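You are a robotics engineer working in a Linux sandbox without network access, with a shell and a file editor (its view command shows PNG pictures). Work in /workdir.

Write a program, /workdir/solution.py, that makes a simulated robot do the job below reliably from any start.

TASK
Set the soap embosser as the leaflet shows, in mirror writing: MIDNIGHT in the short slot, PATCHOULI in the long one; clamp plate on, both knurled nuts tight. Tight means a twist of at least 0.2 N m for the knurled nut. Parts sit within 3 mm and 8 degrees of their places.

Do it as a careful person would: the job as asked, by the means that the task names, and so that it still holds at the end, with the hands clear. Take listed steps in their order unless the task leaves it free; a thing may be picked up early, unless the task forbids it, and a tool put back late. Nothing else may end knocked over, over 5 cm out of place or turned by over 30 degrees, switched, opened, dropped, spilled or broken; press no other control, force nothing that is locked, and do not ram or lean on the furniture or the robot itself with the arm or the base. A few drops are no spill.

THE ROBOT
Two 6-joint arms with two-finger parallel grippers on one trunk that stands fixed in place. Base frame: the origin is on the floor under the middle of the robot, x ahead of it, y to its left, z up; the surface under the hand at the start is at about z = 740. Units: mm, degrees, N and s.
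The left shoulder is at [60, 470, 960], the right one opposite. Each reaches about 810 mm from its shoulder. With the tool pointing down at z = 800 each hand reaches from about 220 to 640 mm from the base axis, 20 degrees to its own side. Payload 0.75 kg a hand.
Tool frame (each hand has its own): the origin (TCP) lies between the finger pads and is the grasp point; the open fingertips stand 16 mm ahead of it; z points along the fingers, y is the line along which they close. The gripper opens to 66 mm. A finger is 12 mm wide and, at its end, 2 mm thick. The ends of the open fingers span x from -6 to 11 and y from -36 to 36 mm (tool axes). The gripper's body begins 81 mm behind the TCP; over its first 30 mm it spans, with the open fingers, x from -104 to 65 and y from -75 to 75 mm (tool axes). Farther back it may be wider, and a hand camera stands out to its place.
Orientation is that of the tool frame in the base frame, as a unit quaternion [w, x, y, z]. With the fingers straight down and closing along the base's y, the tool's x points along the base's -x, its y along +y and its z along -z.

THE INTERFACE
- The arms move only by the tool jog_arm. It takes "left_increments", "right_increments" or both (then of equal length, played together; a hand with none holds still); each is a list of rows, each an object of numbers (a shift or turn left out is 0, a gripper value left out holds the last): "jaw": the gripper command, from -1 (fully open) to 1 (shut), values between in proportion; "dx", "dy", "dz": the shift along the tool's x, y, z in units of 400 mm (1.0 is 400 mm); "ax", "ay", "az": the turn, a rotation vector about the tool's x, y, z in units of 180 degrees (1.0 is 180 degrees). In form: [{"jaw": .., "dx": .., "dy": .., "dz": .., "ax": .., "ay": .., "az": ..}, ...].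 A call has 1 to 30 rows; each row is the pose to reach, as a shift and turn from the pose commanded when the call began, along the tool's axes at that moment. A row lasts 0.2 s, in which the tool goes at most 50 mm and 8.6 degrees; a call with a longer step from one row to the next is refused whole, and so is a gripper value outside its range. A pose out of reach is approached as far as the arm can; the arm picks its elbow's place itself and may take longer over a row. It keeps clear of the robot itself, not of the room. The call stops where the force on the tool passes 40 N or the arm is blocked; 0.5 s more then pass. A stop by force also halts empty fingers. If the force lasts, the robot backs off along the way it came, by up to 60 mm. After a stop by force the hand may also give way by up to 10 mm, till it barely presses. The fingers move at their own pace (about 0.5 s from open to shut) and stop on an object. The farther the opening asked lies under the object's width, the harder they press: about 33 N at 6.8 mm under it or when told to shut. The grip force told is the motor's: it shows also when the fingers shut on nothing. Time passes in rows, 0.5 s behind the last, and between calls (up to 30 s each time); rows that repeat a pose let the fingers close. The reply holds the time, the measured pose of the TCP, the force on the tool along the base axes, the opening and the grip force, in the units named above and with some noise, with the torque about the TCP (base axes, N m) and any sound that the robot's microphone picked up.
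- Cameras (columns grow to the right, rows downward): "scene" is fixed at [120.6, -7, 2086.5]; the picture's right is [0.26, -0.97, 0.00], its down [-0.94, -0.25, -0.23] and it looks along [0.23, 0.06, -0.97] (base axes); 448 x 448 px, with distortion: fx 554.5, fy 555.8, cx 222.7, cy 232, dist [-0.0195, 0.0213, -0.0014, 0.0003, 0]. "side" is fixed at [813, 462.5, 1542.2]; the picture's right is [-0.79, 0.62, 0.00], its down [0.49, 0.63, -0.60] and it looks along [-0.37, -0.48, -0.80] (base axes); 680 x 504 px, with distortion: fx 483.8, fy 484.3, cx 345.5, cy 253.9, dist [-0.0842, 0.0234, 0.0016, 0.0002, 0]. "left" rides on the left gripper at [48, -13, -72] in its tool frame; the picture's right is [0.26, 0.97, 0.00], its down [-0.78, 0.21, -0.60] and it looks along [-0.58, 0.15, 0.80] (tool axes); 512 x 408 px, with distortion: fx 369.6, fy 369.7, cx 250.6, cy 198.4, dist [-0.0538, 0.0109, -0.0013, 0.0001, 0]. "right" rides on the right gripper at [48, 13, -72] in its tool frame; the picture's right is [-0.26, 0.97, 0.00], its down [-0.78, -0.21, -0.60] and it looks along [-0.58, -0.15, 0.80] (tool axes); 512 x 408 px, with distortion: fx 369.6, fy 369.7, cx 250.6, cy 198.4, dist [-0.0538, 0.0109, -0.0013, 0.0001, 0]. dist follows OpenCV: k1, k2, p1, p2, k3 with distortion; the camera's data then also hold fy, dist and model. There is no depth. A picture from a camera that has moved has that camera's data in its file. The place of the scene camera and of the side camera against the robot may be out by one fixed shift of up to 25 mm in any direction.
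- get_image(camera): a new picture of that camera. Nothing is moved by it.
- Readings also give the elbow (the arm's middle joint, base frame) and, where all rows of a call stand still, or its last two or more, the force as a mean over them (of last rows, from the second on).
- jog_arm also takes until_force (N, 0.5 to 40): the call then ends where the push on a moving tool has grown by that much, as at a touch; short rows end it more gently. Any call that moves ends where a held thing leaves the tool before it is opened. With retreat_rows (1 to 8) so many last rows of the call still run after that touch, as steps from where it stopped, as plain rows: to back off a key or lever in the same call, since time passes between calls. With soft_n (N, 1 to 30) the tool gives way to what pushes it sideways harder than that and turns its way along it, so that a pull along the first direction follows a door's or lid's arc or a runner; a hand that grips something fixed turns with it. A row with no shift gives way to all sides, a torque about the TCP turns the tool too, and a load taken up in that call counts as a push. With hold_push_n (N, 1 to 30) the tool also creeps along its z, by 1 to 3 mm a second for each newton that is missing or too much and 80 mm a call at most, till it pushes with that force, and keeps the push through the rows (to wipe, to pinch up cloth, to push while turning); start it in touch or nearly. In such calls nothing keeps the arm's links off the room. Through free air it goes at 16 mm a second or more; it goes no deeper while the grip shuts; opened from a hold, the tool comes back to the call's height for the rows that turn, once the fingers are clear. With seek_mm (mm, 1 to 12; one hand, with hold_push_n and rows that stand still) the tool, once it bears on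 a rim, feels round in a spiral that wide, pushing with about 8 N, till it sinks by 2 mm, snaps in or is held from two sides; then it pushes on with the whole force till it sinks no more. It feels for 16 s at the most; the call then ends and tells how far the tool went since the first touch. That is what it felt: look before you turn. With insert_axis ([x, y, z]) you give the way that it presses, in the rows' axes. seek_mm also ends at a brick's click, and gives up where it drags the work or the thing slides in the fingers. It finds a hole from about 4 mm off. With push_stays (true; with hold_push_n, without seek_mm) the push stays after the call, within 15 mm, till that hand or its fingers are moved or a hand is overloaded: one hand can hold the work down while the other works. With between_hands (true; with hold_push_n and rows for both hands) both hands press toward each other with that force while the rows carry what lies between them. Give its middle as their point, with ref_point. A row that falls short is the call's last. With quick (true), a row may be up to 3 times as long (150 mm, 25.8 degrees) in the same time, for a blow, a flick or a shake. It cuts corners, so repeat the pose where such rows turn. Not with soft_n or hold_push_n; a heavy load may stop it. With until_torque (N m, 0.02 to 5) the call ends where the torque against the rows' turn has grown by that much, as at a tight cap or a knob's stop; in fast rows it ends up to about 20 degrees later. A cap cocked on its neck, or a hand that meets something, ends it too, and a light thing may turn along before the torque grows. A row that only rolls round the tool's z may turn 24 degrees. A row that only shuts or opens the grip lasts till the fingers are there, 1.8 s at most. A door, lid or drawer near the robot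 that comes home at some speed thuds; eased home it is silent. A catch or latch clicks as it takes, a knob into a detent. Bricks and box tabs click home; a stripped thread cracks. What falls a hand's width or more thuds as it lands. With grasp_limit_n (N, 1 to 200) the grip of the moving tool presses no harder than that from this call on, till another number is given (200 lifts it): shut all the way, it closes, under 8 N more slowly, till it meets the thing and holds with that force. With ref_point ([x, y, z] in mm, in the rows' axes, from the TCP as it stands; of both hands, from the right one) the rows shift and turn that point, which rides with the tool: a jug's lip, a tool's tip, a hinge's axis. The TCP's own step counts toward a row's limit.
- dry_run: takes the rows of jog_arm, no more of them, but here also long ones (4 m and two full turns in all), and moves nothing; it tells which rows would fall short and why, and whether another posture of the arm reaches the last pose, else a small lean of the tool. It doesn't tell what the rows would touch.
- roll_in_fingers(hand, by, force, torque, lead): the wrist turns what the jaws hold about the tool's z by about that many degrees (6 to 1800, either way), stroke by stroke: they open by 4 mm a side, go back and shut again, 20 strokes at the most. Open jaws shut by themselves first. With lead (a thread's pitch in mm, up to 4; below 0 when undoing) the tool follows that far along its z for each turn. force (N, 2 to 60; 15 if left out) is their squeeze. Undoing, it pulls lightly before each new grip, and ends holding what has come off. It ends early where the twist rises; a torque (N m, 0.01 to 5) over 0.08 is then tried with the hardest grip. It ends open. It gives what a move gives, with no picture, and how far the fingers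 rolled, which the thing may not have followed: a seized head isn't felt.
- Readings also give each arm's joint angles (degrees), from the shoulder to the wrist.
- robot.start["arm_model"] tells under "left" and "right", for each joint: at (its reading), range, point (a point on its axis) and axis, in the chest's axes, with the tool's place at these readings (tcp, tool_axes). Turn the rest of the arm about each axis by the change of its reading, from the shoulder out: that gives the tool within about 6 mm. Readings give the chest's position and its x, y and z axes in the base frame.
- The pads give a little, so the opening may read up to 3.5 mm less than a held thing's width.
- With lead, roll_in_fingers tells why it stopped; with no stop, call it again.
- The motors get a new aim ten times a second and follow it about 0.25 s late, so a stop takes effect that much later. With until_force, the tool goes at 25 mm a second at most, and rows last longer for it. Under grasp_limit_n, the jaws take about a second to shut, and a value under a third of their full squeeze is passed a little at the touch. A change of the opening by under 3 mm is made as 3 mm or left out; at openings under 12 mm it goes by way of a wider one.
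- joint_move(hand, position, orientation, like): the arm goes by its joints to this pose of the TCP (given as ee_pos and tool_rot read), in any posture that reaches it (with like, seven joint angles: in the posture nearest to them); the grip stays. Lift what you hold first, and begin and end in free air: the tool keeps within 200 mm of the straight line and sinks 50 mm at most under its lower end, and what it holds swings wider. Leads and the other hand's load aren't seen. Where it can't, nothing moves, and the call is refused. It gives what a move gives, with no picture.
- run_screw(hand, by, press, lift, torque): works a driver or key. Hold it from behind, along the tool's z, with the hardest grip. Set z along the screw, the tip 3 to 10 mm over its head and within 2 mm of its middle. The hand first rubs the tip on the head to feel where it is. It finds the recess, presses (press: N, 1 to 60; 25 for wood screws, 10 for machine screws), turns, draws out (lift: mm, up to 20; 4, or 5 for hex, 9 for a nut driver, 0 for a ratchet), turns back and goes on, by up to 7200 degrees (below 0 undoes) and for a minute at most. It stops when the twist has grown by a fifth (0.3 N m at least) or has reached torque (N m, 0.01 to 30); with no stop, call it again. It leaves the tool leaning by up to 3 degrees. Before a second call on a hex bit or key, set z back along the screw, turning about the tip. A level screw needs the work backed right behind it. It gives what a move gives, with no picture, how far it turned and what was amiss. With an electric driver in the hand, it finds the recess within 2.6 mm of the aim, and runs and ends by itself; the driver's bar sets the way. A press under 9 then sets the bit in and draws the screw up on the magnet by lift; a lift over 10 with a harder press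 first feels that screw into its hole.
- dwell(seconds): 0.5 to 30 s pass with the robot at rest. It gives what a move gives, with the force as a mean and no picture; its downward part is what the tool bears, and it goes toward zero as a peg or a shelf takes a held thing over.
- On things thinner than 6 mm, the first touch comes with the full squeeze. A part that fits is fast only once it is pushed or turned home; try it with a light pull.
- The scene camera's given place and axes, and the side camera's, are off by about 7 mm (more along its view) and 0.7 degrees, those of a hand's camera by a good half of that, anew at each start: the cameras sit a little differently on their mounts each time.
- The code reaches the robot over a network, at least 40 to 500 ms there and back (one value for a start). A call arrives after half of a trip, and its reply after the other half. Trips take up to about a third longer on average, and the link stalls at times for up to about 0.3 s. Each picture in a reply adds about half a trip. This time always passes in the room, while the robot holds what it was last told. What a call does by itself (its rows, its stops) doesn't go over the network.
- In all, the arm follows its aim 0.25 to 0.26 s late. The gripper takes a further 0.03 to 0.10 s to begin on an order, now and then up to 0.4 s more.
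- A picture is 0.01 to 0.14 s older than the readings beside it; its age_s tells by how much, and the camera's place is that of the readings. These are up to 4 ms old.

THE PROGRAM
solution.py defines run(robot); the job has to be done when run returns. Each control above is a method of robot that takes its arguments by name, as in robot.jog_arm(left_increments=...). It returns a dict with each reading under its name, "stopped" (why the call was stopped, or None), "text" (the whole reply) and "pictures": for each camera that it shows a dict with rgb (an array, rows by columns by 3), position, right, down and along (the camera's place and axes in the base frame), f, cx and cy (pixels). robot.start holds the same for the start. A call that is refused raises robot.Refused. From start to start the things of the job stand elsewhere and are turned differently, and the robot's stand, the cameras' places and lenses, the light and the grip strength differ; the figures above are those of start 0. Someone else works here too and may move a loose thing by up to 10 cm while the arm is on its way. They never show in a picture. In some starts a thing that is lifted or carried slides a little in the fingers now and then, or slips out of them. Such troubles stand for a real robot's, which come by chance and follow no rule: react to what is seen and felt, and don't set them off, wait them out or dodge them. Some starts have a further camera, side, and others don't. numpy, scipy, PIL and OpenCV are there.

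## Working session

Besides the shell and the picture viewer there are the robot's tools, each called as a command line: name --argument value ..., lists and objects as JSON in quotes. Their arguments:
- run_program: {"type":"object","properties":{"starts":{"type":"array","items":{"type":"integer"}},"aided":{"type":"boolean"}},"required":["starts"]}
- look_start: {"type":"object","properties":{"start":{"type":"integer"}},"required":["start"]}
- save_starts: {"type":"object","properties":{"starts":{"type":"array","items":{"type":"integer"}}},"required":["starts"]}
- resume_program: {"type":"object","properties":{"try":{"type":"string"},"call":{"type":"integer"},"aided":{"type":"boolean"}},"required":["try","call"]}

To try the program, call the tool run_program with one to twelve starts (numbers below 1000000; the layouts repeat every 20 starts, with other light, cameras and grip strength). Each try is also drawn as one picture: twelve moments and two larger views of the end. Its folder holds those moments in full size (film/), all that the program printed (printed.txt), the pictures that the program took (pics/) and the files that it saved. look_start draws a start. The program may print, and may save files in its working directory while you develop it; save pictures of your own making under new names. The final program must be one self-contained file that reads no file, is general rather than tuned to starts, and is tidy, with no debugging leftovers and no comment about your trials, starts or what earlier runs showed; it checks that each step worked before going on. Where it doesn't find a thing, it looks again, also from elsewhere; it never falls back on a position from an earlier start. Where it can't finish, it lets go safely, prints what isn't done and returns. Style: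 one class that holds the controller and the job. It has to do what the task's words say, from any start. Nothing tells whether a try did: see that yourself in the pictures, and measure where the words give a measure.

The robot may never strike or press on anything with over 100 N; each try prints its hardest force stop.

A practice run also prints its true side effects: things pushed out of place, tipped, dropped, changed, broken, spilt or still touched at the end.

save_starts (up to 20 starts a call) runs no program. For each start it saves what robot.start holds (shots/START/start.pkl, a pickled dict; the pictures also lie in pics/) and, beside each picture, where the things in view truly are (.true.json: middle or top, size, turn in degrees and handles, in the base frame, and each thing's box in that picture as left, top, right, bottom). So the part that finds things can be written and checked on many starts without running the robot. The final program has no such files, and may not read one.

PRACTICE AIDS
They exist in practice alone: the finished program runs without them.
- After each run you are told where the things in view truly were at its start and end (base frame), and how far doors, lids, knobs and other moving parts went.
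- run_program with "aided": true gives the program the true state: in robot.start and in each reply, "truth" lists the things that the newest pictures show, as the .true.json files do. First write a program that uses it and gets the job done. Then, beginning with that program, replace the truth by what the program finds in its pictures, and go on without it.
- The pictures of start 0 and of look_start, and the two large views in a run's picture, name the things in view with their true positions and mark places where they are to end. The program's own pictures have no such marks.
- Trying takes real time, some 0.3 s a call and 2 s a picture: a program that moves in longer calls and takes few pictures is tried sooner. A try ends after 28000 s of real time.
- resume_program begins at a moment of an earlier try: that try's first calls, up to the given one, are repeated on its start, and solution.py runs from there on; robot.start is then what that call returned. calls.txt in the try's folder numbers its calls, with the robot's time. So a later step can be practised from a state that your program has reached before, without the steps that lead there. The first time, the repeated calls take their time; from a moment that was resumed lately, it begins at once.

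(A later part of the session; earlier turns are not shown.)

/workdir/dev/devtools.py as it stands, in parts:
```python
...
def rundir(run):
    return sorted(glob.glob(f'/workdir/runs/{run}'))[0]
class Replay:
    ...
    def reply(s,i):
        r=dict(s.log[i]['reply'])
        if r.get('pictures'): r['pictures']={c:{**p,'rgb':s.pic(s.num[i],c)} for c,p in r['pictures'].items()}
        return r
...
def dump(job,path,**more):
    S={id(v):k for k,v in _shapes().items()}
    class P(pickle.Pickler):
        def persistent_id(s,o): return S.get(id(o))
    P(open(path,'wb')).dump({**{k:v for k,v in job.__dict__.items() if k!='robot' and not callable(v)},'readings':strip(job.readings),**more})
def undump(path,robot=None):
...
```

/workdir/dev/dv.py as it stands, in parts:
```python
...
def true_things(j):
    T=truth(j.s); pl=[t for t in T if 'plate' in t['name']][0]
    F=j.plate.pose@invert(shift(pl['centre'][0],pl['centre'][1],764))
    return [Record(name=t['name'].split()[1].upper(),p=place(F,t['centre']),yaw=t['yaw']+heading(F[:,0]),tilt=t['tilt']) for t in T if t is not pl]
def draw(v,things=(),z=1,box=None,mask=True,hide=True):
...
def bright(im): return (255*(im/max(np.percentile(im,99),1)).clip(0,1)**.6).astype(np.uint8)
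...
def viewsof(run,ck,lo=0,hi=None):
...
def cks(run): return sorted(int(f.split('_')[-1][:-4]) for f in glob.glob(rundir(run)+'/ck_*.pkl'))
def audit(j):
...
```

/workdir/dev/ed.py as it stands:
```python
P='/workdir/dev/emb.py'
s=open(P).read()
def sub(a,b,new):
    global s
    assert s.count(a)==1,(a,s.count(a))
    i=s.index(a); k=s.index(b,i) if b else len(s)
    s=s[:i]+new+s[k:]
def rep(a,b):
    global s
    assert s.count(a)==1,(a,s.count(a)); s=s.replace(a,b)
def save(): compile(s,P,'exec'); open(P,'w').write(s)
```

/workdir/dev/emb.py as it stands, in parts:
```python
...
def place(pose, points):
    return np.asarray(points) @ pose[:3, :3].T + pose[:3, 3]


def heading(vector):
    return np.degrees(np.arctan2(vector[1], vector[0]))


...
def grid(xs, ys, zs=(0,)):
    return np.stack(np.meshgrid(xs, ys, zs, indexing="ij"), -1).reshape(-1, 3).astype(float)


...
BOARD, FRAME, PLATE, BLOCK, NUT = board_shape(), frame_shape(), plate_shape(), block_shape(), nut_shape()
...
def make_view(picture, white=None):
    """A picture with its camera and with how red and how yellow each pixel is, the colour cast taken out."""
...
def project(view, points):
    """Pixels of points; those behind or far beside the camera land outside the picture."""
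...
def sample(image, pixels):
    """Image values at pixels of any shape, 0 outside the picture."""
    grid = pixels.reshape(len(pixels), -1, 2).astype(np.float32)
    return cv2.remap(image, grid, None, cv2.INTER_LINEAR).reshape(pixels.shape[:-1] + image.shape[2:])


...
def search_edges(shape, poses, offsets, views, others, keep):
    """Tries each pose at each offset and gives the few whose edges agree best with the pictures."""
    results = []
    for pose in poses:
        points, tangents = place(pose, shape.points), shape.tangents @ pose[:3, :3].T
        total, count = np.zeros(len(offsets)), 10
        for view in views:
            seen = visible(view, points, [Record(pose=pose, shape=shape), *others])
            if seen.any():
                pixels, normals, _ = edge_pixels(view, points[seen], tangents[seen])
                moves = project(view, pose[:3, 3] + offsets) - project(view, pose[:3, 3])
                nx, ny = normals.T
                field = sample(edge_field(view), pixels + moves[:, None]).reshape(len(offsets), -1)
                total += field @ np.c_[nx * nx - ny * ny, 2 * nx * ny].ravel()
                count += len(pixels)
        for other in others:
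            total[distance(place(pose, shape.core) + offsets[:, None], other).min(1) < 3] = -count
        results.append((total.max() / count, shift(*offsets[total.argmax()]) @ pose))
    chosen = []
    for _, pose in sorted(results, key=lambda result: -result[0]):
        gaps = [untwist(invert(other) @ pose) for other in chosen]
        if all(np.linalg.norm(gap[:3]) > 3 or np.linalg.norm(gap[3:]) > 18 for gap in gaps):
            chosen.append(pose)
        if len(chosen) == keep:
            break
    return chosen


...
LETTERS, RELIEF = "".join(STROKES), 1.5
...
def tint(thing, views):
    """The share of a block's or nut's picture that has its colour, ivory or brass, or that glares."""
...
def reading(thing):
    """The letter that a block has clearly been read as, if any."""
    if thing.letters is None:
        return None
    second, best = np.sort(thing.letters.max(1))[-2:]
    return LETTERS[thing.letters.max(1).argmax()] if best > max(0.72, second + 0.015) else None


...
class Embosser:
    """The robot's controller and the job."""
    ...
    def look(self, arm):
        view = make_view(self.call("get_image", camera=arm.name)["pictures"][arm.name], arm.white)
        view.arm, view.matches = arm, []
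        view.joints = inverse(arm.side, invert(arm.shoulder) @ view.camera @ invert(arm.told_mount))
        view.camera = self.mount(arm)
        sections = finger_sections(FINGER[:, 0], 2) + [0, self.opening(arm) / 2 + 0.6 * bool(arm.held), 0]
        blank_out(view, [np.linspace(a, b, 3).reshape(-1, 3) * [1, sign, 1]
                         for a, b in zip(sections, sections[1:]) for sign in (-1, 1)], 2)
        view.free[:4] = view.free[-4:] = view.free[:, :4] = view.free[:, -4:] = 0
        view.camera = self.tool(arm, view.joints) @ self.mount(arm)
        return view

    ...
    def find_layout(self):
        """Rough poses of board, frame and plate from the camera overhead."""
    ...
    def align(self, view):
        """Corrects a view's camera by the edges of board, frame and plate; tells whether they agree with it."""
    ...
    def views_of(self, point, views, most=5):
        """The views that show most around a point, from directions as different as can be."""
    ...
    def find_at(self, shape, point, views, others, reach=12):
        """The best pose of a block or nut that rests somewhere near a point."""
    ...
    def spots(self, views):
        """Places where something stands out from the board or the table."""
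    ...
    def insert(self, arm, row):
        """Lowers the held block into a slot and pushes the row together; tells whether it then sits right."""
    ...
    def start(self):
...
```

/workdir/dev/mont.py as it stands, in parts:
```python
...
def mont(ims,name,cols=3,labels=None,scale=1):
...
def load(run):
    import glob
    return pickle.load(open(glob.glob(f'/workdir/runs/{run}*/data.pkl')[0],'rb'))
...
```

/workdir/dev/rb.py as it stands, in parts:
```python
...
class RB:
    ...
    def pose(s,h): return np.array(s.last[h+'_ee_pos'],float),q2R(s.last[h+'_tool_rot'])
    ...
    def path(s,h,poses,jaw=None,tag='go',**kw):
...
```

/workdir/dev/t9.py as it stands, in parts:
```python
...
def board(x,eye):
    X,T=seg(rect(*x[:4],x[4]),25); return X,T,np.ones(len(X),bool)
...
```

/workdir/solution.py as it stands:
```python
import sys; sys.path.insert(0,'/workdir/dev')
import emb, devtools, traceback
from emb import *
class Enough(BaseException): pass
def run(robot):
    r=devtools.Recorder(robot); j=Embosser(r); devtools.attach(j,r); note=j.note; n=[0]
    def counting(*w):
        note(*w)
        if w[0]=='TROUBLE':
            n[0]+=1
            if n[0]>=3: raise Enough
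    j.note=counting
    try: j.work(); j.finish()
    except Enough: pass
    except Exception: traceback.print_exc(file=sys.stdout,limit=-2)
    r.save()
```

run_program --starts '[302,318]'

```text
start 302: the program ran to its end; ended at 770 s after 337 calls; force stops 0; side effects: none; picture: runs/032_start302/film.png
truly, at the start (base frame, mm): clamp plate middle [342.0, 156.0, 762.0], turned -90.0 degrees; letter m block middle [554.0, 130.0, 747.0], turned -61.0 degrees; letter i block middle [299.0, 319.0, 762.0], turned -7.0 degrees; letter d block middle [519.0, 339.0, 762.0], turned 125.0 degrees; letter n block middle [451.0, -87.0, 762.0], turned -85.0 degrees; letter i block middle [431.0, 308.0, 762.0], turned -66.0 degrees; letter g block middle [267.0, 207.0, 754.0], turned 146.0 degrees; letter h block middle [336.0, 427.0, 762.0], turned 128.0 degrees; letter t block middle [329.0, 3.0, 762.0], turned -102.0 degrees; letter p block middle [325.0, -106.0, 762.0], turned -80.0 degrees; letter a block middle [544.0, 168.0, 747.0], turned -163.0 degrees; letter t block middle [509.0, 40.0, 762.0], turned -107.0 degrees; letter c block middle [548.0, 192.0, 747.0], turned -40.0 degrees; letter h block middle [346.0, 328.0, 762.0], turned 38.0 degrees; letter o block middle [542.0, -13.0, 754.0], turned 114.0 degrees; letter u block middle [266.0, 41.0, 754.0], turned 48.0 degrees
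truly, at the end (base frame, mm): clamp plate middle [342.0, 156.0, 762.0], turned -90.0 degrees; letter m block middle [469.0, 107.0, 770.0], turned -90.0 degrees; letter i block middle [299.0, 319.0, 762.0], turned -7.0 degrees; letter d block middle [519.0, 339.0, 762.0], turned 125.0 degrees; letter n block middle [451.0, -87.0, 762.0], turned -85.0 degrees; letter i block middle [431.0, 308.0, 762.0], turned -66.0 degrees; letter g block middle [267.0, 207.0, 754.0], turned 146.0 degrees; letter h block middle [336.0, 427.0, 762.0], turned 128.0 degrees; letter t block middle [329.0, 3.0, 762.0], turned -102.0 degrees; letter p block middle [325.0, -106.0, 762.0], turned -80.0 degrees; letter a block middle [544.0, 168.0, 747.0], turned -163.0 degrees; letter t block middle [509.0, 40.0, 762.0], turned -107.0 degrees; letter c block middle [548.0, 192.0, 747.0], turned -40.0 degrees; letter h block middle [346.0, 328.0, 762.0], turned 38.0 degrees; letter o block middle [542.0, -13.0, 754.0], turned 114.0 degrees; letter u block middle [266.0, 41.0, 754.0], turned 48.0 degrees
Trouble with letter 3 of MIDNIGHT: no block with that letter was found.
Trouble with letter 3 of MIDNIGHT: no block with that letter was found.
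Trouble with letter 3 of MIDNIGHT: no block with that letter was found.

start 318: the program ran to its end; ended at 2507 s after 1425 calls; force stops 0; side effects: none; picture: runs/032_start318/film.png
truly, at the start (base frame, mm): clamp plate middle [392.0, 6.0, 762.0], turned -90.0 degrees; letter m block middle [446.0, -23.0, 762.0], turned 172.0 degrees; letter i block middle [593.0, 171.0, 754.0], turned -144.0 degrees; letter d block middle [606.0, 218.0, 748.0], turned 62.0 degrees; letter n block middle [297.0, -165.0, 747.0], turned -41.0 degrees; letter i block middle [339.0, 261.0, 762.0], turned -31.0 degrees; letter g block middle [343.0, 194.0, 762.0], turned -85.0 degrees; letter h block middle [560.0, -61.0, 762.0], turned -30.0 degrees; letter t block middle [300.0, -9.0, 747.0], turned -179.0 degrees; letter p block middle [570.0, 24.0, 762.0], turned -41.0 degrees; letter a block middle [440.0, 151.0, 762.0], turned 2.0 degrees; letter t block middle [421.0, -163.0, 762.0], turned -2.0 degrees; letter c block middle [495.0, 183.0, 762.0], turned -72.0 degrees; letter h block middle [591.0, 246.0, 747.0], turned -164.0 degrees; letter o block middle [563.0, -110.0, 762.0], turned -104.0 degrees; letter u block middle [503.0, -156.0, 762.0], turned -146.0 degrees
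truly, at the end (base frame, mm): clamp plate middle [502.0, 6.0, 764.0], turned -90.0 degrees; letter m block middle [518.0, -43.0, 770.0], turned -91.0 degrees; letter i block middle [518.0, 12.0, 770.0], turned 90.0 degrees; letter d block middle [518.0, -16.0, 770.0], turned -90.0 degrees; letter n block middle [518.0, -2.0, 770.0], turned -90.0 degrees; letter i block middle [486.0, 61.0, 770.0], turned -90.0 degrees; letter g block middle [518.0, 26.0, 770.0], turned -90.0 degrees; letter h block middle [518.0, 40.0, 770.0], turned 90.0 degrees; letter t block middle [486.0, -23.0, 770.0], turned -90.0 degrees; letter p block middle [485.0, -51.0, 770.0], turned -90.0 degrees; letter a block middle [486.0, -37.0, 770.0], turned -90.0 degrees; letter t block middle [518.0, 54.0, 770.0], turned -90.0 degrees; letter c block middle [486.0, -9.0, 770.0], turned -90.0 degrees; letter h block middle [486.0, 5.0, 770.0], turned -90.0 degrees; letter o block middle [486.0, 19.0, 770.0], turned -90.0 degrees; letter u block middle [486.0, 33.0, 770.0], turned -90.0 degrees
The embosser is set, the left nut with 0.31 N m and the right nut with 0.29 N m.
```

```bash
cd /workdir; cp dev/final.py solution.py; export OMP_NUM_THREADS=1; grep -v "CHECK" runs/032_start302/notes.txt | cut -c1-200 | tail -22; sed -n 1636,1682p dev/emb.py
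cat > t.py <<'E'
import sys; sys.path.insert(0,'dev')
from dv import *
run='032_start302'; c=cks(run); print(c)
j=undump(rundir(run)+'/ck_%d.pkl'%c[1]); j.s=2
print(audit(j))
for t in j.loose:
    if t.letters is not None and np.hypot(*(t.pose[:2,3]-[519,339]))<40:
        s=t.letters.max(1); print(t.pose[:3,3],t.pose[2,2],t.merit,[(LETTERS[i],round(s[i],3)) for i in np.argsort(-s)[:4]])
E
python3 t.py
```

```text
216 frame 0.92 77 [0.0 -0.1 -0.0 0.0 0.0 0.0] [0.1 0.3 0.3 0.2 0.3 0.1]
216 sits I 0.72 53 0.81 0.81 -0.15 [-0.0 0.3 0.1 -0.2 0.2 0.0]
216 hemmed T [511.2 41.9 761.9] 0.24
216 hemmed O [544.5 -11.1 753.9] 1.06
216 hemmed L [538.7 -133.9 753.9] 0.09
216 TROUBLE no block with that letter was found
263 sits M 0.65 191 0.91 0.91 -0.14 [-0.0 0.2 0.3 -0.2 0.3 0.0]
263 sits I 0.74 194 0.88 0.88 -0.26 [-0.0 0.2 0.1 0.1 -0.0 -0.5]
274 found nut G nut T T U O P N L
274 hemmed T [511.4 42.3 761.7] 0.24
274 hemmed O [544.6 -10.9 753.9] 1.09
274 hemmed N [454.2 -85.3 762.2] 0.00
274 hemmed L [538.9 -134.0 753.6] 0.09
274 TROUBLE no block with that letter was found
326 sits M 0.71 105 0.91 0.91 -0.24 [0.0 0.2 0.3 0.3 -0.1 -0.1]
326 sits I 0.67 83 0.91 0.91 0.08 [0.0 0.2 0.1 0.4 -0.0 -0.2]
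337 found nut G nut T T U O P N L
337 hemmed T [511.4 42.1 761.8] 0.24
337 hemmed O [544.3 -11.0 754.2] 0.98
337 hemmed N [454.2 -85.3 762.4] 0.00
337 hemmed L [538.8 -133.9 754.4] 0.09
337 TROUBLE no block with that letter was found
    def next_block(self, letter):
        """The handiest block with this letter, or else one whose letter has not been seen yet."""
        blocks = [thing for thing in self.loose if thing.shape is BLOCK]
        for thing in blocks:
            if not reading(thing) and upright(thing) and letter not in map(reading, blocks):
                vars(thing).update(vars(self.inspect(thing, [])))
        choices = [thing for thing in blocks if reading(thing) == letter]
        choices = choices or [thing for thing in blocks if not reading(thing) and not upright(thing)]
        if not choices:
            raise RuntimeError("no block with that letter was found")
        return max(choices, key=lambda thing: upright(thing) + thing.merit / 10)

    def set_letter(self, row):
        """Brings a row's next block into its slot, standing it up or turning it on the way if need be."""
        letter = WORDS[row][len(self.rows[row])]
        self.clear(self.frame)
        for thing in list(self.loose):
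            if reading(thing) != SPARE and thing.pose[0, 3] > self.frame.pose[0, 3]:
                self.bring_within_reach(thing)
        for _ in range(20):
            thing = self.next_block(letter)
            known = reading(thing)
            flips = [180 * thing.letters[LETTERS.index(letter)].argmax()] if known and known not in "HINO" else [0, 180]
            grasp = self.plan(thing, self.setting_cost(row, thing, flips), (0, 1, 2) if known else (1, 2))
            self.note("plan", letter, known, upright(thing), grasp.arm.name, grasp.tilt, grasp.cost, grasp.stop is not None)
            view = self.approach(thing, grasp)
            if reading(thing) != known or not upright(thing) and self.misjudged(thing, view):
                continue
            if grasp.stop is not None:
                self.pick(thing, grasp)
                self.put_down(grasp.arm, grasp.stop)
                continue
            if grasp.grip[1, 1] < 0:
                thing.pose, thing.letters = thing.pose @ turn_z(180), thing.letters[:, ::-1]
                grasp.grip = grasp.grip @ turn_z(180)
            self.pick(thing, grasp)
            if self.insert(grasp.arm, row):
                return
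            source = grasp.arm.source
            self.use(grasp.arm)
            self.travel(grasp.arm, backed_off(thing.pose @ invert(grasp.grip), 38), opening=FULL_OPENING)
            self.pick(thing, grasp)
            self.put_down(grasp.arm, source)
        raise RuntimeError("it took too many moves")

    # The plate.

[0, 140, 197, 216, 274, 337]
-I(299,319) -D(519,341) -I(431,309) -H(336,428) -A~(545,170) -C~(544,190) -H(346,329) | + nut.78 nut.79 I.75 L.71
```

```bash
cd /workdir; export OMP_NUM_THREADS=1; head -20 runs/032_start302/notes.txt | cut -c1-160
cat > t.py <<'E'
import sys; sys.path.insert(0,'dev')
from dv import *
run='032_start302'
j,V=viewsof(run,140)
for t in (j.board,j.frame,j.plate): print(t.pose[:3,3],heading(t.pose[:,0]))
print([(v.call,v.arm.name[0],j.align(v)) for v in V])
r=Replay(run); i=[i for i,l in enumerate(r.log) if l['name']=='get_image'][0]
v=make_view(r.reply(i)['pictures']['scene'])
k=Embosser(Replay(run)); k.find_layout()
for t in (k.board,k.frame,k.plate): print(t.pose[:3,3],heading(t.pose[:,0]),t.score)
cv2.imwrite('v/a.png',bright(draw(v,[k.board,k.frame,k.plate],1.8,mask=False)))
E
python3 t.py; sed -n 165,180p dev/emb.py; sed -n 473,490p dev/emb.py
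```

```text
0 CHECK finding the parts
7 fingers left 0.85 [1.0 1.0 -0.1 -0.3 0.1 0.4]
48 fingers right 0.95 [1.3 4.3 -4.4 -0.1 -0.2 0.1]
140 CHECK letter 1 of MIDNIGHT
140 hemmed T [511.2 41.9 761.9] 0.24
140 hemmed O [544.5 -11.1 753.9] 1.06
140 hemmed N [454.1 -85.3 761.9] 0.00
140 hemmed L [538.7 -133.9 753.9] 0.09
140 hemmed ? [554.9 132.1 747.3] 2.14
140 plan M None False left 20 7.16 True
142 confirm 0.75 46 None [0.1 0.1 -0.7 -0.6 0.2 -0.1]
148 at [2.8 1.2 2.2 0.1 0.1 0.1]
151 grip 12.80 0.54 29 [0.2 -0.2 0.2 -0.0 -0.3 -0.1]
151 slid 0.28 [3.6 0.0 -7.1 0.0 0.5 -0.0]
153 grip 12.80 0.45 28 [-0.0 -0.1 0.2 -0.0 0.1 -0.1]
153 slid 0.43 [0.1 -0.1 -0.1 -0.0 0.0 -0.1]
160 confirm 0.72 53 None [0.1 0.9 0.2 -0.0 -0.2 -0.1]
160 plan M None False right 45 3.87 True
163 confirm 0.72 67 None [0.0 0.2 2.0 0.1 0.2 0.2]
166 at [-0.1 0.2 1.0 0.2 -0.1 -0.0]
[405.53 157.5  748.  ] 0.3637961497760973
[453.67 157.74 762.  ] 0.3470321090078405
[343.43 157.1  764.08] 0.2990912409133615
[(7, 'l', np.True_), (9, 'l', np.True_), (11, 'l', np.True_), (13, 'l', np.True_), (15, 'l', np.True_), (17, 'l', np.True_), (19, 'l', np.True_), (20, 'l', np.True_), (22, 'l', np.True_), (24, 'l', np.True_), (26, 'l', np.True_), (28, 'l', np.True_), (30, 'l', np.True_), (32, 'l', np.True_), (34, 'l', np.True_), (36, 'l', np.True_), (38, 'l', np.True_), (40, 'l', np.True_), (42, 'l', np.True_), (44, 'l', np.True_), (48, 'r', np.True_), (50, 'r', np.True_), (52, 'r', np.True_), (54, 'r', np.True_), (56, 'r', np.True_), (58, 'r', np.True_), (60, 'r', np.True_), (61, 'r', np.True_), (63, 'r', np.True_), (65, 'r', np.True_), (67, 'r', np.True_), (69, 'r', np.True_), (71, 'r', np.True_), (73, 'r', np.True_), (75, 'r', np.True_), (77, 'r', np.True_), (79, 'r', np.True_), (84, 'l', np.True_), (86, 'l', np.True_),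 (87, 'l', np.True_), (89, 'l', np.True_), (91, 'l', np.True_), (93, 'l', np.True_), (95, 'l', np.True_), (97, 'l', np.True_), (99, 'l', np.True_), (101, 'l', np.True_), (103, 'l', np.True_), (105, 'l', np.True_), (107, 'l', np.True_), (109, 'l', np.True_), (111, 'l', np.True_), (113, 'r', True), (115, 'r', np.True_), (117, 'r', np.True_), (119, 'r', np.True_), (121, 'r', np.True_), (123, 'r', np.True_), (125, 'r', np.True_), (127, 'r', np.True_), (129, 'r', np.True_), (131, 'r', np.True_), (133, 'r', np.True_), (137, 'l', np.True_), (140, 'l', np.True_)]
[398. 158. 748.] 0.0 0.42691777037517
[446. 168. 762.] 0.0 0.7503640366571247
[334. 164. 764.] 0.0 0.8340910627366144


def board_shape():
    top, bottom = rectangle(120, 280, 0), rectangle(120, 280, TABLE_Z - BOARD_Z)
    return make_shape(outline(top, bottom), [(top, bottom)], 12, face=top, holes=[])


def frame_shape():
    top, bottom = rectangle(32, 118, 0), rectangle(32, 118, -FRAME_HEIGHT)
    slots = [rectangle(10.8, half, 0, row * SLOT_X) for row, half in SLOT_HALF.items()]
    studs = [(circle(3, 0, y, 6), circle(3, STUD_HEIGHT, y, 6)) for y in (-STUD_Y, STUD_Y)]
    return make_shape(outline(top, *slots), [(top, bottom)] + studs, 5, face=top, holes=[], core=np.zeros((1, 3)),
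                      turns=range(-4, 5))


def plate_shape():
def colour_of(view, shape):
    """From -1 to 1, how much each pixel looks like the face of the board, the plate or the frame."""
    wood, teal = np.clip((view.red - 0.08) / 0.05, -1, 1), np.clip((-view.red - 0.13) / 0.06, -1, 1)
    return view.free * (wood if shape is BOARD else teal if shape is PLATE else -np.maximum(wood, teal))


def search_face(views, shape, guess, span, turns):
    """Finds where near a guess the shape's face and its rim best match the pictures' colours."""
    cell, rim = 2.0, 12
    half = np.ceil((shape.face[2, :2] + rim) / cell).astype(int)
    x, y = np.meshgrid(*[np.arange(-n, n + 1) * cell for n in half], indexing="ij")
    face, *holes = [(x > r[0, 0]) & (x < r[2, 0]) & (abs(y) < r[2, 1]) for r in [shape.face, *shape.holes]]
    template = np.where(face & ~np.any(holes, 0), 1, -1).astype(np.float32)
    extra = int(span / cell)
    size = int(np.linalg.norm(half + extra))
    steps = np.arange(-size, size + 1) * cell
    points = place(guess, grid(steps, steps)).reshape(len(steps), -1, 3)
    pixels = [project(view, points) for view in views]
```

View /workdir/v/a.png

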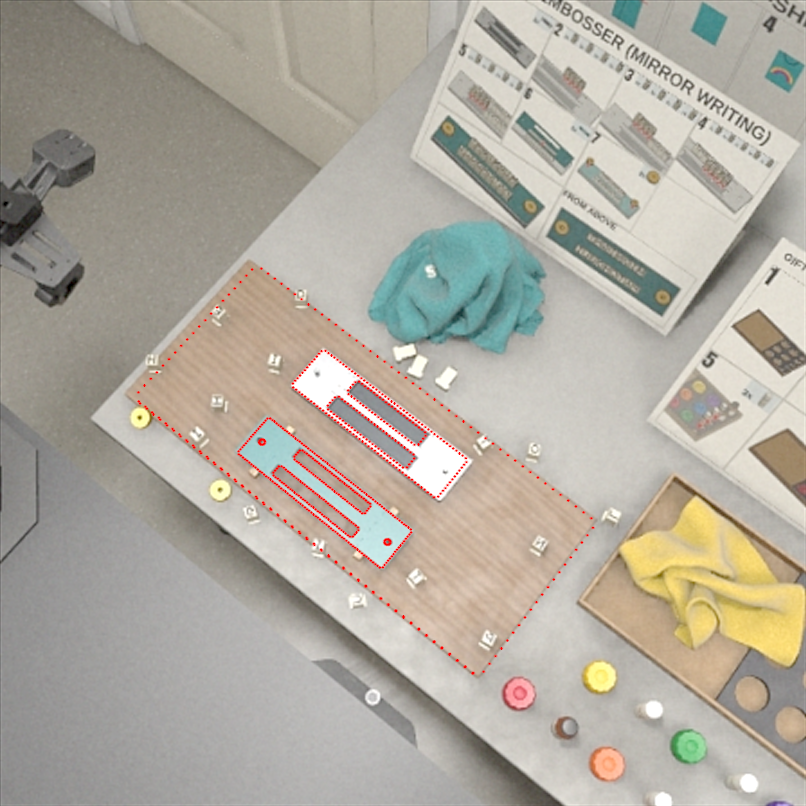

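```bash
cd /workdir; export OMP_NUM_THREADS=1; sed -n 309,326p dev/emb.py; sed -n 626,646p dev/emb.py
cat > t.py <<'E'
import sys; sys.path.insert(0,'dev')
from dv import *
run='032_start302'
j,V=viewsof(run,140,0,80)
print({n:a.white for n,a in j.arms.items()})
V=[v for v in V if j.align(v)]
T=true_things(j); S=j.spots(V); ims=[]
for t in T:
    seeing=j.views_of(t.p,V)
    f=j.find_at(BLOCK,t.p,V,[j.frame,j.plate])
    inside=place(f.pose,grid((-5,0,5),(-5,0,5),(-9,-4,1,6)))
    v=seeing[0]; px=project(v,inside)
    print(t.name,t.p.round(),''.join(v.arm.name[0] for v in seeing),'spot %.0f'%min(np.hypot(*(p-t.p)[:2]) for s,p in S),'score %.2f merit %.2f tint %.2f'%(f.score,f.merit,tint(f,seeing)),reading(f),'red %.3f yel %.3f'%(np.median(sample(v.red,px)),np.median(sample(v.yellow,px))))
L=[v for v in V if v.arm.name=='left']; R=[v for v in V if v.arm.name=='right']
mont([np.ascontiguousarray(v.image[...,::-1].clip(0,255).astype(np.uint8)) for v in (L[9],L[12],R[2])],'v/a.png',3,['l','l','r'],.7)
E
python3 t.py
```

```text
def make_view(picture, white=None):
    """A picture with its camera and with how red and how yellow each pixel is, the colour cast taken out."""
    image = picture["rgb"].astype(np.float32)
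    hues = -np.diff(np.log(cv2.GaussianBlur(image, (0, 0), 1.0) + 8))
    if white is None:
        white, bright = np.zeros(2, np.float32), hues[image.max(2) > 60]
        for width in (0.15, 0.12, 0.1, 0.08, 0.06, 0.05):
            white = np.median(bright[(abs(bright - white) < width).all(1)], 0)
    camera = shift(*picture["position"])
    axes = np.array([picture["right"], picture["down"], picture["along"]], float).T
    camera[:3, :3] = Rotation.from_matrix(axes).as_matrix()
    return Record(image=image, camera=camera, free=np.ones(image.shape[:2], np.float32), field=None,
                  red=hues[..., 0] - white[0], yellow=hues[..., 1] - white[1], white=white,
                  focal=np.array([picture["f"], picture.get("fy", picture["f"])]),
                  centre=np.array([picture["cx"], picture["cy"]]) - 0.5,
                  distortion=picture.get("dist", np.zeros(5)))


    def __init__(self, robot):
        self.robot = robot
        self.readings = dict(robot.start)
        self.arms = {name: self.make_arm(name) for name in SIDES}
        self.board = self.frame = self.plate = self.battens = self.home = self.clutter = self.busy = None
        self.loose, self.rows = [], {row: [] for row in WORDS}
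        self.surveyed = self.plate_on = self.at_home = False
        self.attempt, self.mishaps, self.lost, self.scans, self.rounds = None, [], [], 0, 0

    def make_arm(self, name):
        start = self.robot.start
        shoulder = shift(*np.round(start["chest position"]) + start["arm_model"][name]["point"][1])
        view = make_view(start["pictures"][name])
        mount = invert(self.reported(name)) @ view.camera
        return Record(name=name, side=SIDES[name], shoulder=shoulder, white=view.white,
                      told_mount=mount, mount=mount, calibration=np.zeros(17),
                      command=None, in_step=False, opening=FULL_OPENING, held=None, grip=None, source=None, nut=None,
                      band=np.zeros(12), band_doubt=np.diag(np.repeat([0.2, 0.07], 6) ** 2))

    # Where the hands truly are.

{'left': array([-0.13,  0.16], dtype=float32), 'right': array([0.05, 0.08], dtype=float32)}
M [556. 132. 747.] llrrl spot 4 score 0.74 merit 0.39 tint 0.32 None red 0.336 yel 0.150
I [300. 320. 763.] lllll spot 5 score 0.70 merit 0.70 tint 0.00 I red 0.392 yel 0.024
D [519. 341. 763.] lllll spot 9 score 0.73 merit 0.73 tint 0.00 D red 0.430 yel 0.133
N [454. -85. 761.] rrrrr spot 1 score 0.63 merit 0.63 tint 0.58 N red 0.034 yel 0.097
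I [432. 310. 763.] lllrl spot 8 score 0.74 merit 0.74 tint 0.19 I red 0.359 yel 0.046
G [268. 208. 754.] rllrl spot 7 score 0.74 merit 0.74 tint 0.35 G red 0.034 yel 0.123
H [336. 428. 763.] llllr spot 13 score 0.68 merit 0.68 tint 0.19 H red 0.464 yel 0.159
T [331.   4. 762.] rrrrr spot 5 score 0.71 merit 0.71 tint 0.63 T red -0.007 yel -0.022
P [ 328. -105.  761.] rrrr spot 2 score 0.65 merit 0.65 tint 0.75 P red 0.023 yel 0.076
A [545. 170. 747.] llllr spot 8 score 0.73 merit 0.18 tint 0.15 None red 0.227 yel 0.085
T [511.  42. 762.] rrrll spot 7 score 0.73 merit 0.73 tint 0.51 T red -0.012 yel -0.002
C [544. 190. 747.] llllr spot 17 score 0.69 merit 0.20 tint 0.17 None red 0.344 yel 0.151
H [347. 329. 763.] lllll spot 9 score 0.68 merit 0.68 tint 0.00 H red 0.383 yel 0.018
O [544. -11. 753.] rrrrr spot 8 score 0.67 merit 0.67 tint 0.90 O red 0.054 yel 0.147
U [268.  42. 754.] rrlrl spot 9 score 0.71 merit 0.71 tint 0.54 U red 0.041 yel 0.116
```

View /workdir/v/a.png

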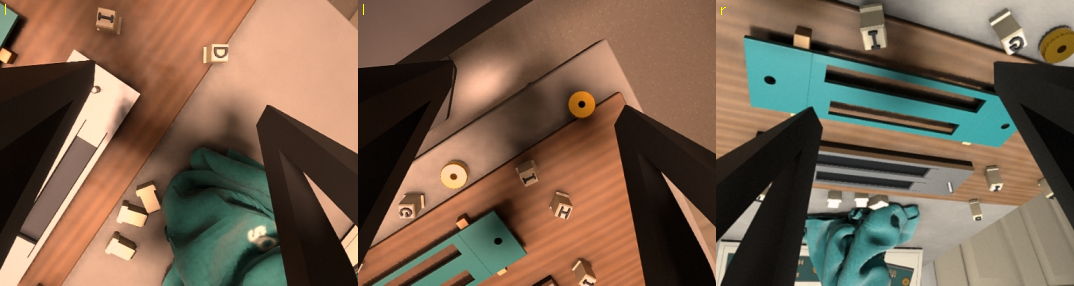

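```bash
cd /workdir; export OMP_NUM_THREADS=1
cat > dev/whites.py <<'E'
import sys; sys.path.insert(0,'/workdir/dev')
from dv import *
seen=set(); out=[]
for d in sorted(glob.glob('/workdir/runs/0*'),reverse=True):
    s=int(d.split('start')[1].split('_')[0]); run=os.path.basename(d)
    if s in seen or not os.path.exists(d+'/log.pkl'): continue
    try:
        c=[x for x in cks(run) if x>0]; r=Replay(run)
        if r.data.get('base',0) or not c: continue
        j,V=viewsof(run,c[0],0,min(c[0],82))
    except Exception as e: continue
    seen.add(s)
    L=grid(range(-170,171,8),range(-330,331,8)); o=(abs(L[:,:2])-[120,280]).max(1)
    P={'table':place(j.board.pose,L[(o>12)&(o<40)]-[0,0,8]),'wood':place(j.board.pose,L[(o<-10)&(abs(L[:,1])>140)]),
       'plate':place(j.plate.pose,grid((-20,20),np.r_[-110:-75:4,75:110:4])),'frame':place(j.frame.pose,grid((-20,20),np.r_[-110:-75:4,75:110:4]))}
    for n,a in j.arms.items():
        row=dict(s=s,n=n,white=a.white,run=run)
        for k,p in P.items():
            h=[]
            for v in V:
                if v.arm is a:
                    px=project(v,p); m=(sample(v.free,px)>.9)&(sample(v.image,px).max(1)>50)&(sample(v.image,px).max(1)<240)
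                    h.append(np.c_[sample(v.red,px),sample(v.yellow,px)][m]+a.white)
            row[k]=np.median(np.vstack(h),0); row[k+'_views']=[np.median(x,0) for x in h if len(x)>40]
        row['pic']=r.start['pictures'][n]; out.append(row)
pickle.dump(out,open('/workdir/dev/whites.pkl','wb'))
E
time python3 dev/whites.py 2>&1 | tail -3
cat > t.py <<'E'
import pickle,numpy as np
np.set_printoptions(precision=2,suppress=True,linewidth=200)
R=pickle.load(open('dev/whites.pkl','rb')); print(len(R))
for k in ('white','wood','plate','frame'):
    d=np.array([r[k]-r['table'] for r in R]); print(k,'- table',np.nanpercentile(d,[0,5,50,95,100],axis=0).T.round(3).tolist())
print('table',np.percentile([r['table'] for r in R],[0,5,50,95,100],axis=0).T.round(3).tolist())
for r in sorted(R,key=lambda r:-abs(r['white']-r['table']).max())[:10]: print(r['s'],r['n'],r['white'],r['table'],np.std(r['table_views'],0))
for r in R:
    if r['s']==318: print(r['s'],r['n'],r['white'],r['table'],np.std(r['table_views'],0))
E
python3 t.py
```

```text
[ WARN:0@2.185] global loadsave.cpp:275 findDecoder imread_('/workdir/runs/030_start206/pics/000_left.png'): can't open/read file: check file path/integrity
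78
white - table [[-0.406, -0.002, 0.0, 0.018, 0.021], [-0.051, -0.004, 0.001, 0.037, 0.04]]
wood - table [[0.186, 0.191, 0.199, 0.206, 0.209], [0.159, 0.164, 0.176, 0.19, 0.195]]
plate - table [[-0.873, -0.781, -0.633, -0.492, -0.463], [-0.074, -0.071, -0.066, -0.064, -0.062]]
frame - table [[-0.036, -0.035, -0.032, -0.03, -0.028], [-0.058, -0.055, -0.048, -0.044, -0.037]]
table [[-0.039, -0.022, 0.017, 0.068, 0.276], [0.003, 0.015, 0.053, 0.093, 0.211]]
302 left [-0.13  0.16] [0.28 0.21] [0.01 0.02]
6 left [0.04 0.1 ] [0.02 0.06] [0.01 0.01]
18 left [0.03 0.07] [0.01 0.03] [0.01 0.01]
4 left [0.1  0.13] [0.08 0.09] [0.01 0.01]
29 left [0.04 0.1 ] [0.03 0.07] [0.   0.01]
206 left [0.05 0.09] [0.02 0.05] [0.01 0.01]
12 left [0.03 0.06] [0.02 0.03] [0.01 0.01]
1 left [0.01 0.07] [-0.    0.04] [0.   0.01]
9 left [0.11 0.16] [0.1  0.12] [0.   0.01]
26 left [0.01 0.07] [-0.    0.03] [0.   0.01]
318 left [0.04 0.08] [0.02 0.05] [0.01 0.02]
318 right [0.02 0.06] [0.02 0.06] [0.01 0.01]
real	0m39.934s
user	0m28.385s
sys	0m1.459s
```

```bash
cd /workdir; export OMP_NUM_THREADS=1
cat > t.py <<'E'
import sys; sys.path.insert(0,'dev')
from dv import *
R=pickle.load(open('dev/whites.pkl','rb'))
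def cast(rgb):
    image=rgb.astype(np.float32); hues=-np.diff(np.log(cv2.GaussianBlur(image,(0,0),1.0)+8)); hues=hues[image.max(2)>60]
    steps=np.arange(-0.6,0.9,0.01)
    d=ndimage.gaussian_filter(np.histogram2d(*hues.T,steps)[0],2)
    pairs=d[:-20,:-18]*d[20:,18:]
    w=steps[list(np.unravel_index(pairs.argmax(),pairs.shape))]+.005
    far=np.hypot(*np.meshgrid(steps[:pairs.shape[0]]-w[0],steps[:pairs.shape[1]]-w[1],indexing='ij'))>.12
    return w,pairs[far].max()/pairs.max()
A=[];B=[];S=[]
for r in R:
    w,q=cast(r['pic']['rgb']); A.append([*(w-r['table']),q])
    rp=Replay(r['run']); idx=[i for i,l in enumerate(rp.log) if l['name']=='get_image']
    i=[i for i in idx if rp.log[i]['kw']['camera']==r['n']][0]
    w,q=cast(rp.reply(i)['pictures'][r['n']]['rgb']); B.append([*(w-r['table']),q])
    if r['n']=='left':
        p=rp.reply(idx[0])['pictures']['scene']; w,q=cast(p['rgb']); S.append([*(w-make_view(p).white),q,*w])
for X in (A,B,S): print(np.percentile(X,[0,5,50,95,100],axis=0).T.round(3).tolist())
E
python3 t.py
```

```text
[[-0.012, -0.011, -0.005, 0.001, 0.003], [-0.018, -0.017, -0.006, 0.003, 0.007], [0.0, 0.001, 0.005, 0.019, 0.052]]
[[-0.013, -0.008, -0.001, 0.002, 0.007], [-0.018, -0.014, -0.006, 0.002, 0.004], [0.001, 0.002, 0.026, 0.044, 0.053]]
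[[-0.038, -0.033, -0.024, -0.016, -0.011], [-0.075, -0.073, -0.044, -0.028, -0.021], [0.007, 0.023, 0.08, 0.226, 0.317], [-0.095, -0.036, -0.005, 0.065, 0.065], [-0.055, -0.045, 0.005, 0.055, 0.055]]
```

```bash
cd /workdir; export OMP_NUM_THREADS=1
cat > e.py <<'E'
import sys; sys.path.insert(0,'dev')
from ed import rep,sub,save
rep('''def make_view(picture, white=None):''','''def colour_cast(hues):
    """The hue of grey things: the commonest one that has the board's wood a known way redder and yellower."""
    steps = np.arange(-0.6, 0.9, 0.01, dtype=np.float32)
    counts = ndimage.gaussian_filter(np.histogram2d(*hues.T, steps)[0], 2)
    pairs = counts[:-20, :-18] * counts[20:, 18:]
    return steps[1:][list(np.unravel_index(pairs.argmax(), pairs.shape))]


def make_view(picture, white=None):''')
rep('''    if white is None:
        white, bright = np.zeros(2, np.float32), hues[image.max(2) > 60]
        for width in (0.15, 0.12, 0.1, 0.08, 0.06, 0.05):
            white = np.median(bright[(abs(bright - white) < width).all(1)], 0)
''','''    white = colour_cast(hues[image.max(2) > 60]) if white is None else white
''')
save()
E
python3 e.py; cat dev/laytest.py | head -20; time python3 dev/laytest.py 2>&1 | tail -8 | cut -c1-200
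```

```text
import sys; sys.path.insert(0,'/workdir/dev')
from emb import *; import common, glob, os, pickle, time, devtools
def test(tag,pic,s):
    j=Embosser.__new__(Embosser); j.call=lambda *a,**k:{'pictures':{'scene':pic}}; j.note=lambda *a:None
    t=time.time(); j.find_layout()
    tr=[t for t in common.truth(s%20) if t['name']=='clamp plate'][0]['centre']
    e=np.linalg.norm(j.plate.pose[:2,3]-tr[:2]); rel=[untwist(invert(j.board.pose)@x.pose)[[0,1,5]].round() for x in (j.frame,j.plate)]
    return tag,round(e),[round(x.score,2) for x in (j.board,j.frame,j.plate)],np.r_[rel].ravel().astype(int).tolist(),round(time.time()-t,1)
R=[]
for d in sorted(glob.glob('/workdir/runs/0[12]*')):
    if not os.path.exists(d+'/log.pkl'): continue
    try: r=devtools.Replay(os.path.basename(d))
    except Exception as e: continue
    for i in r.num:
        p=r.reply(i)['pictures']
        if 'scene' in p: R.append(test(os.path.basename(d),p['scene'],int(d.split('start')[1])))
        break
print(len(R)); 
for r in sorted(R,key=lambda r:sum(r[2]))[:4]+sorted(R,key=lambda r:-r[1])[:3]: print(*r)
print(np.min([r[3] for r in R],0),np.max([r[3] for r in R],0))
14 28 [0.25, 0.72, 0.73] [46, -6, 0, -66, -8, 0] 1.8
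106 28 [0.17, 0.63, 0.76] [53, 14, 4, -62, 8, 0] 2.2
9 27 [0.42, 0.77, 0.79] [48, 0, 0, -62, 2, 0] 2.0
100 27 [0.32, 0.69, 0.31] [46, 0, 0, -64, -8, 0] 2.2
112 23 [0.24, 0.68, 0.66] [46, 6, 0, -68, 6, 0] 2.2
115 23 [0.27, 0.69, 0.46] [46, 4, 0, -64, 0, 0] 2.6
122 23 [0.27, 0.61, 0.45] [50, -6, 0, -66, -8, 0] 2.0
13 21 [0.03, 0.68, 0.49] [50, 8, 0, -62, 12, 0] 2.4
real	3m53.542s
user	3m20.350s
sys	0m19.296s
```

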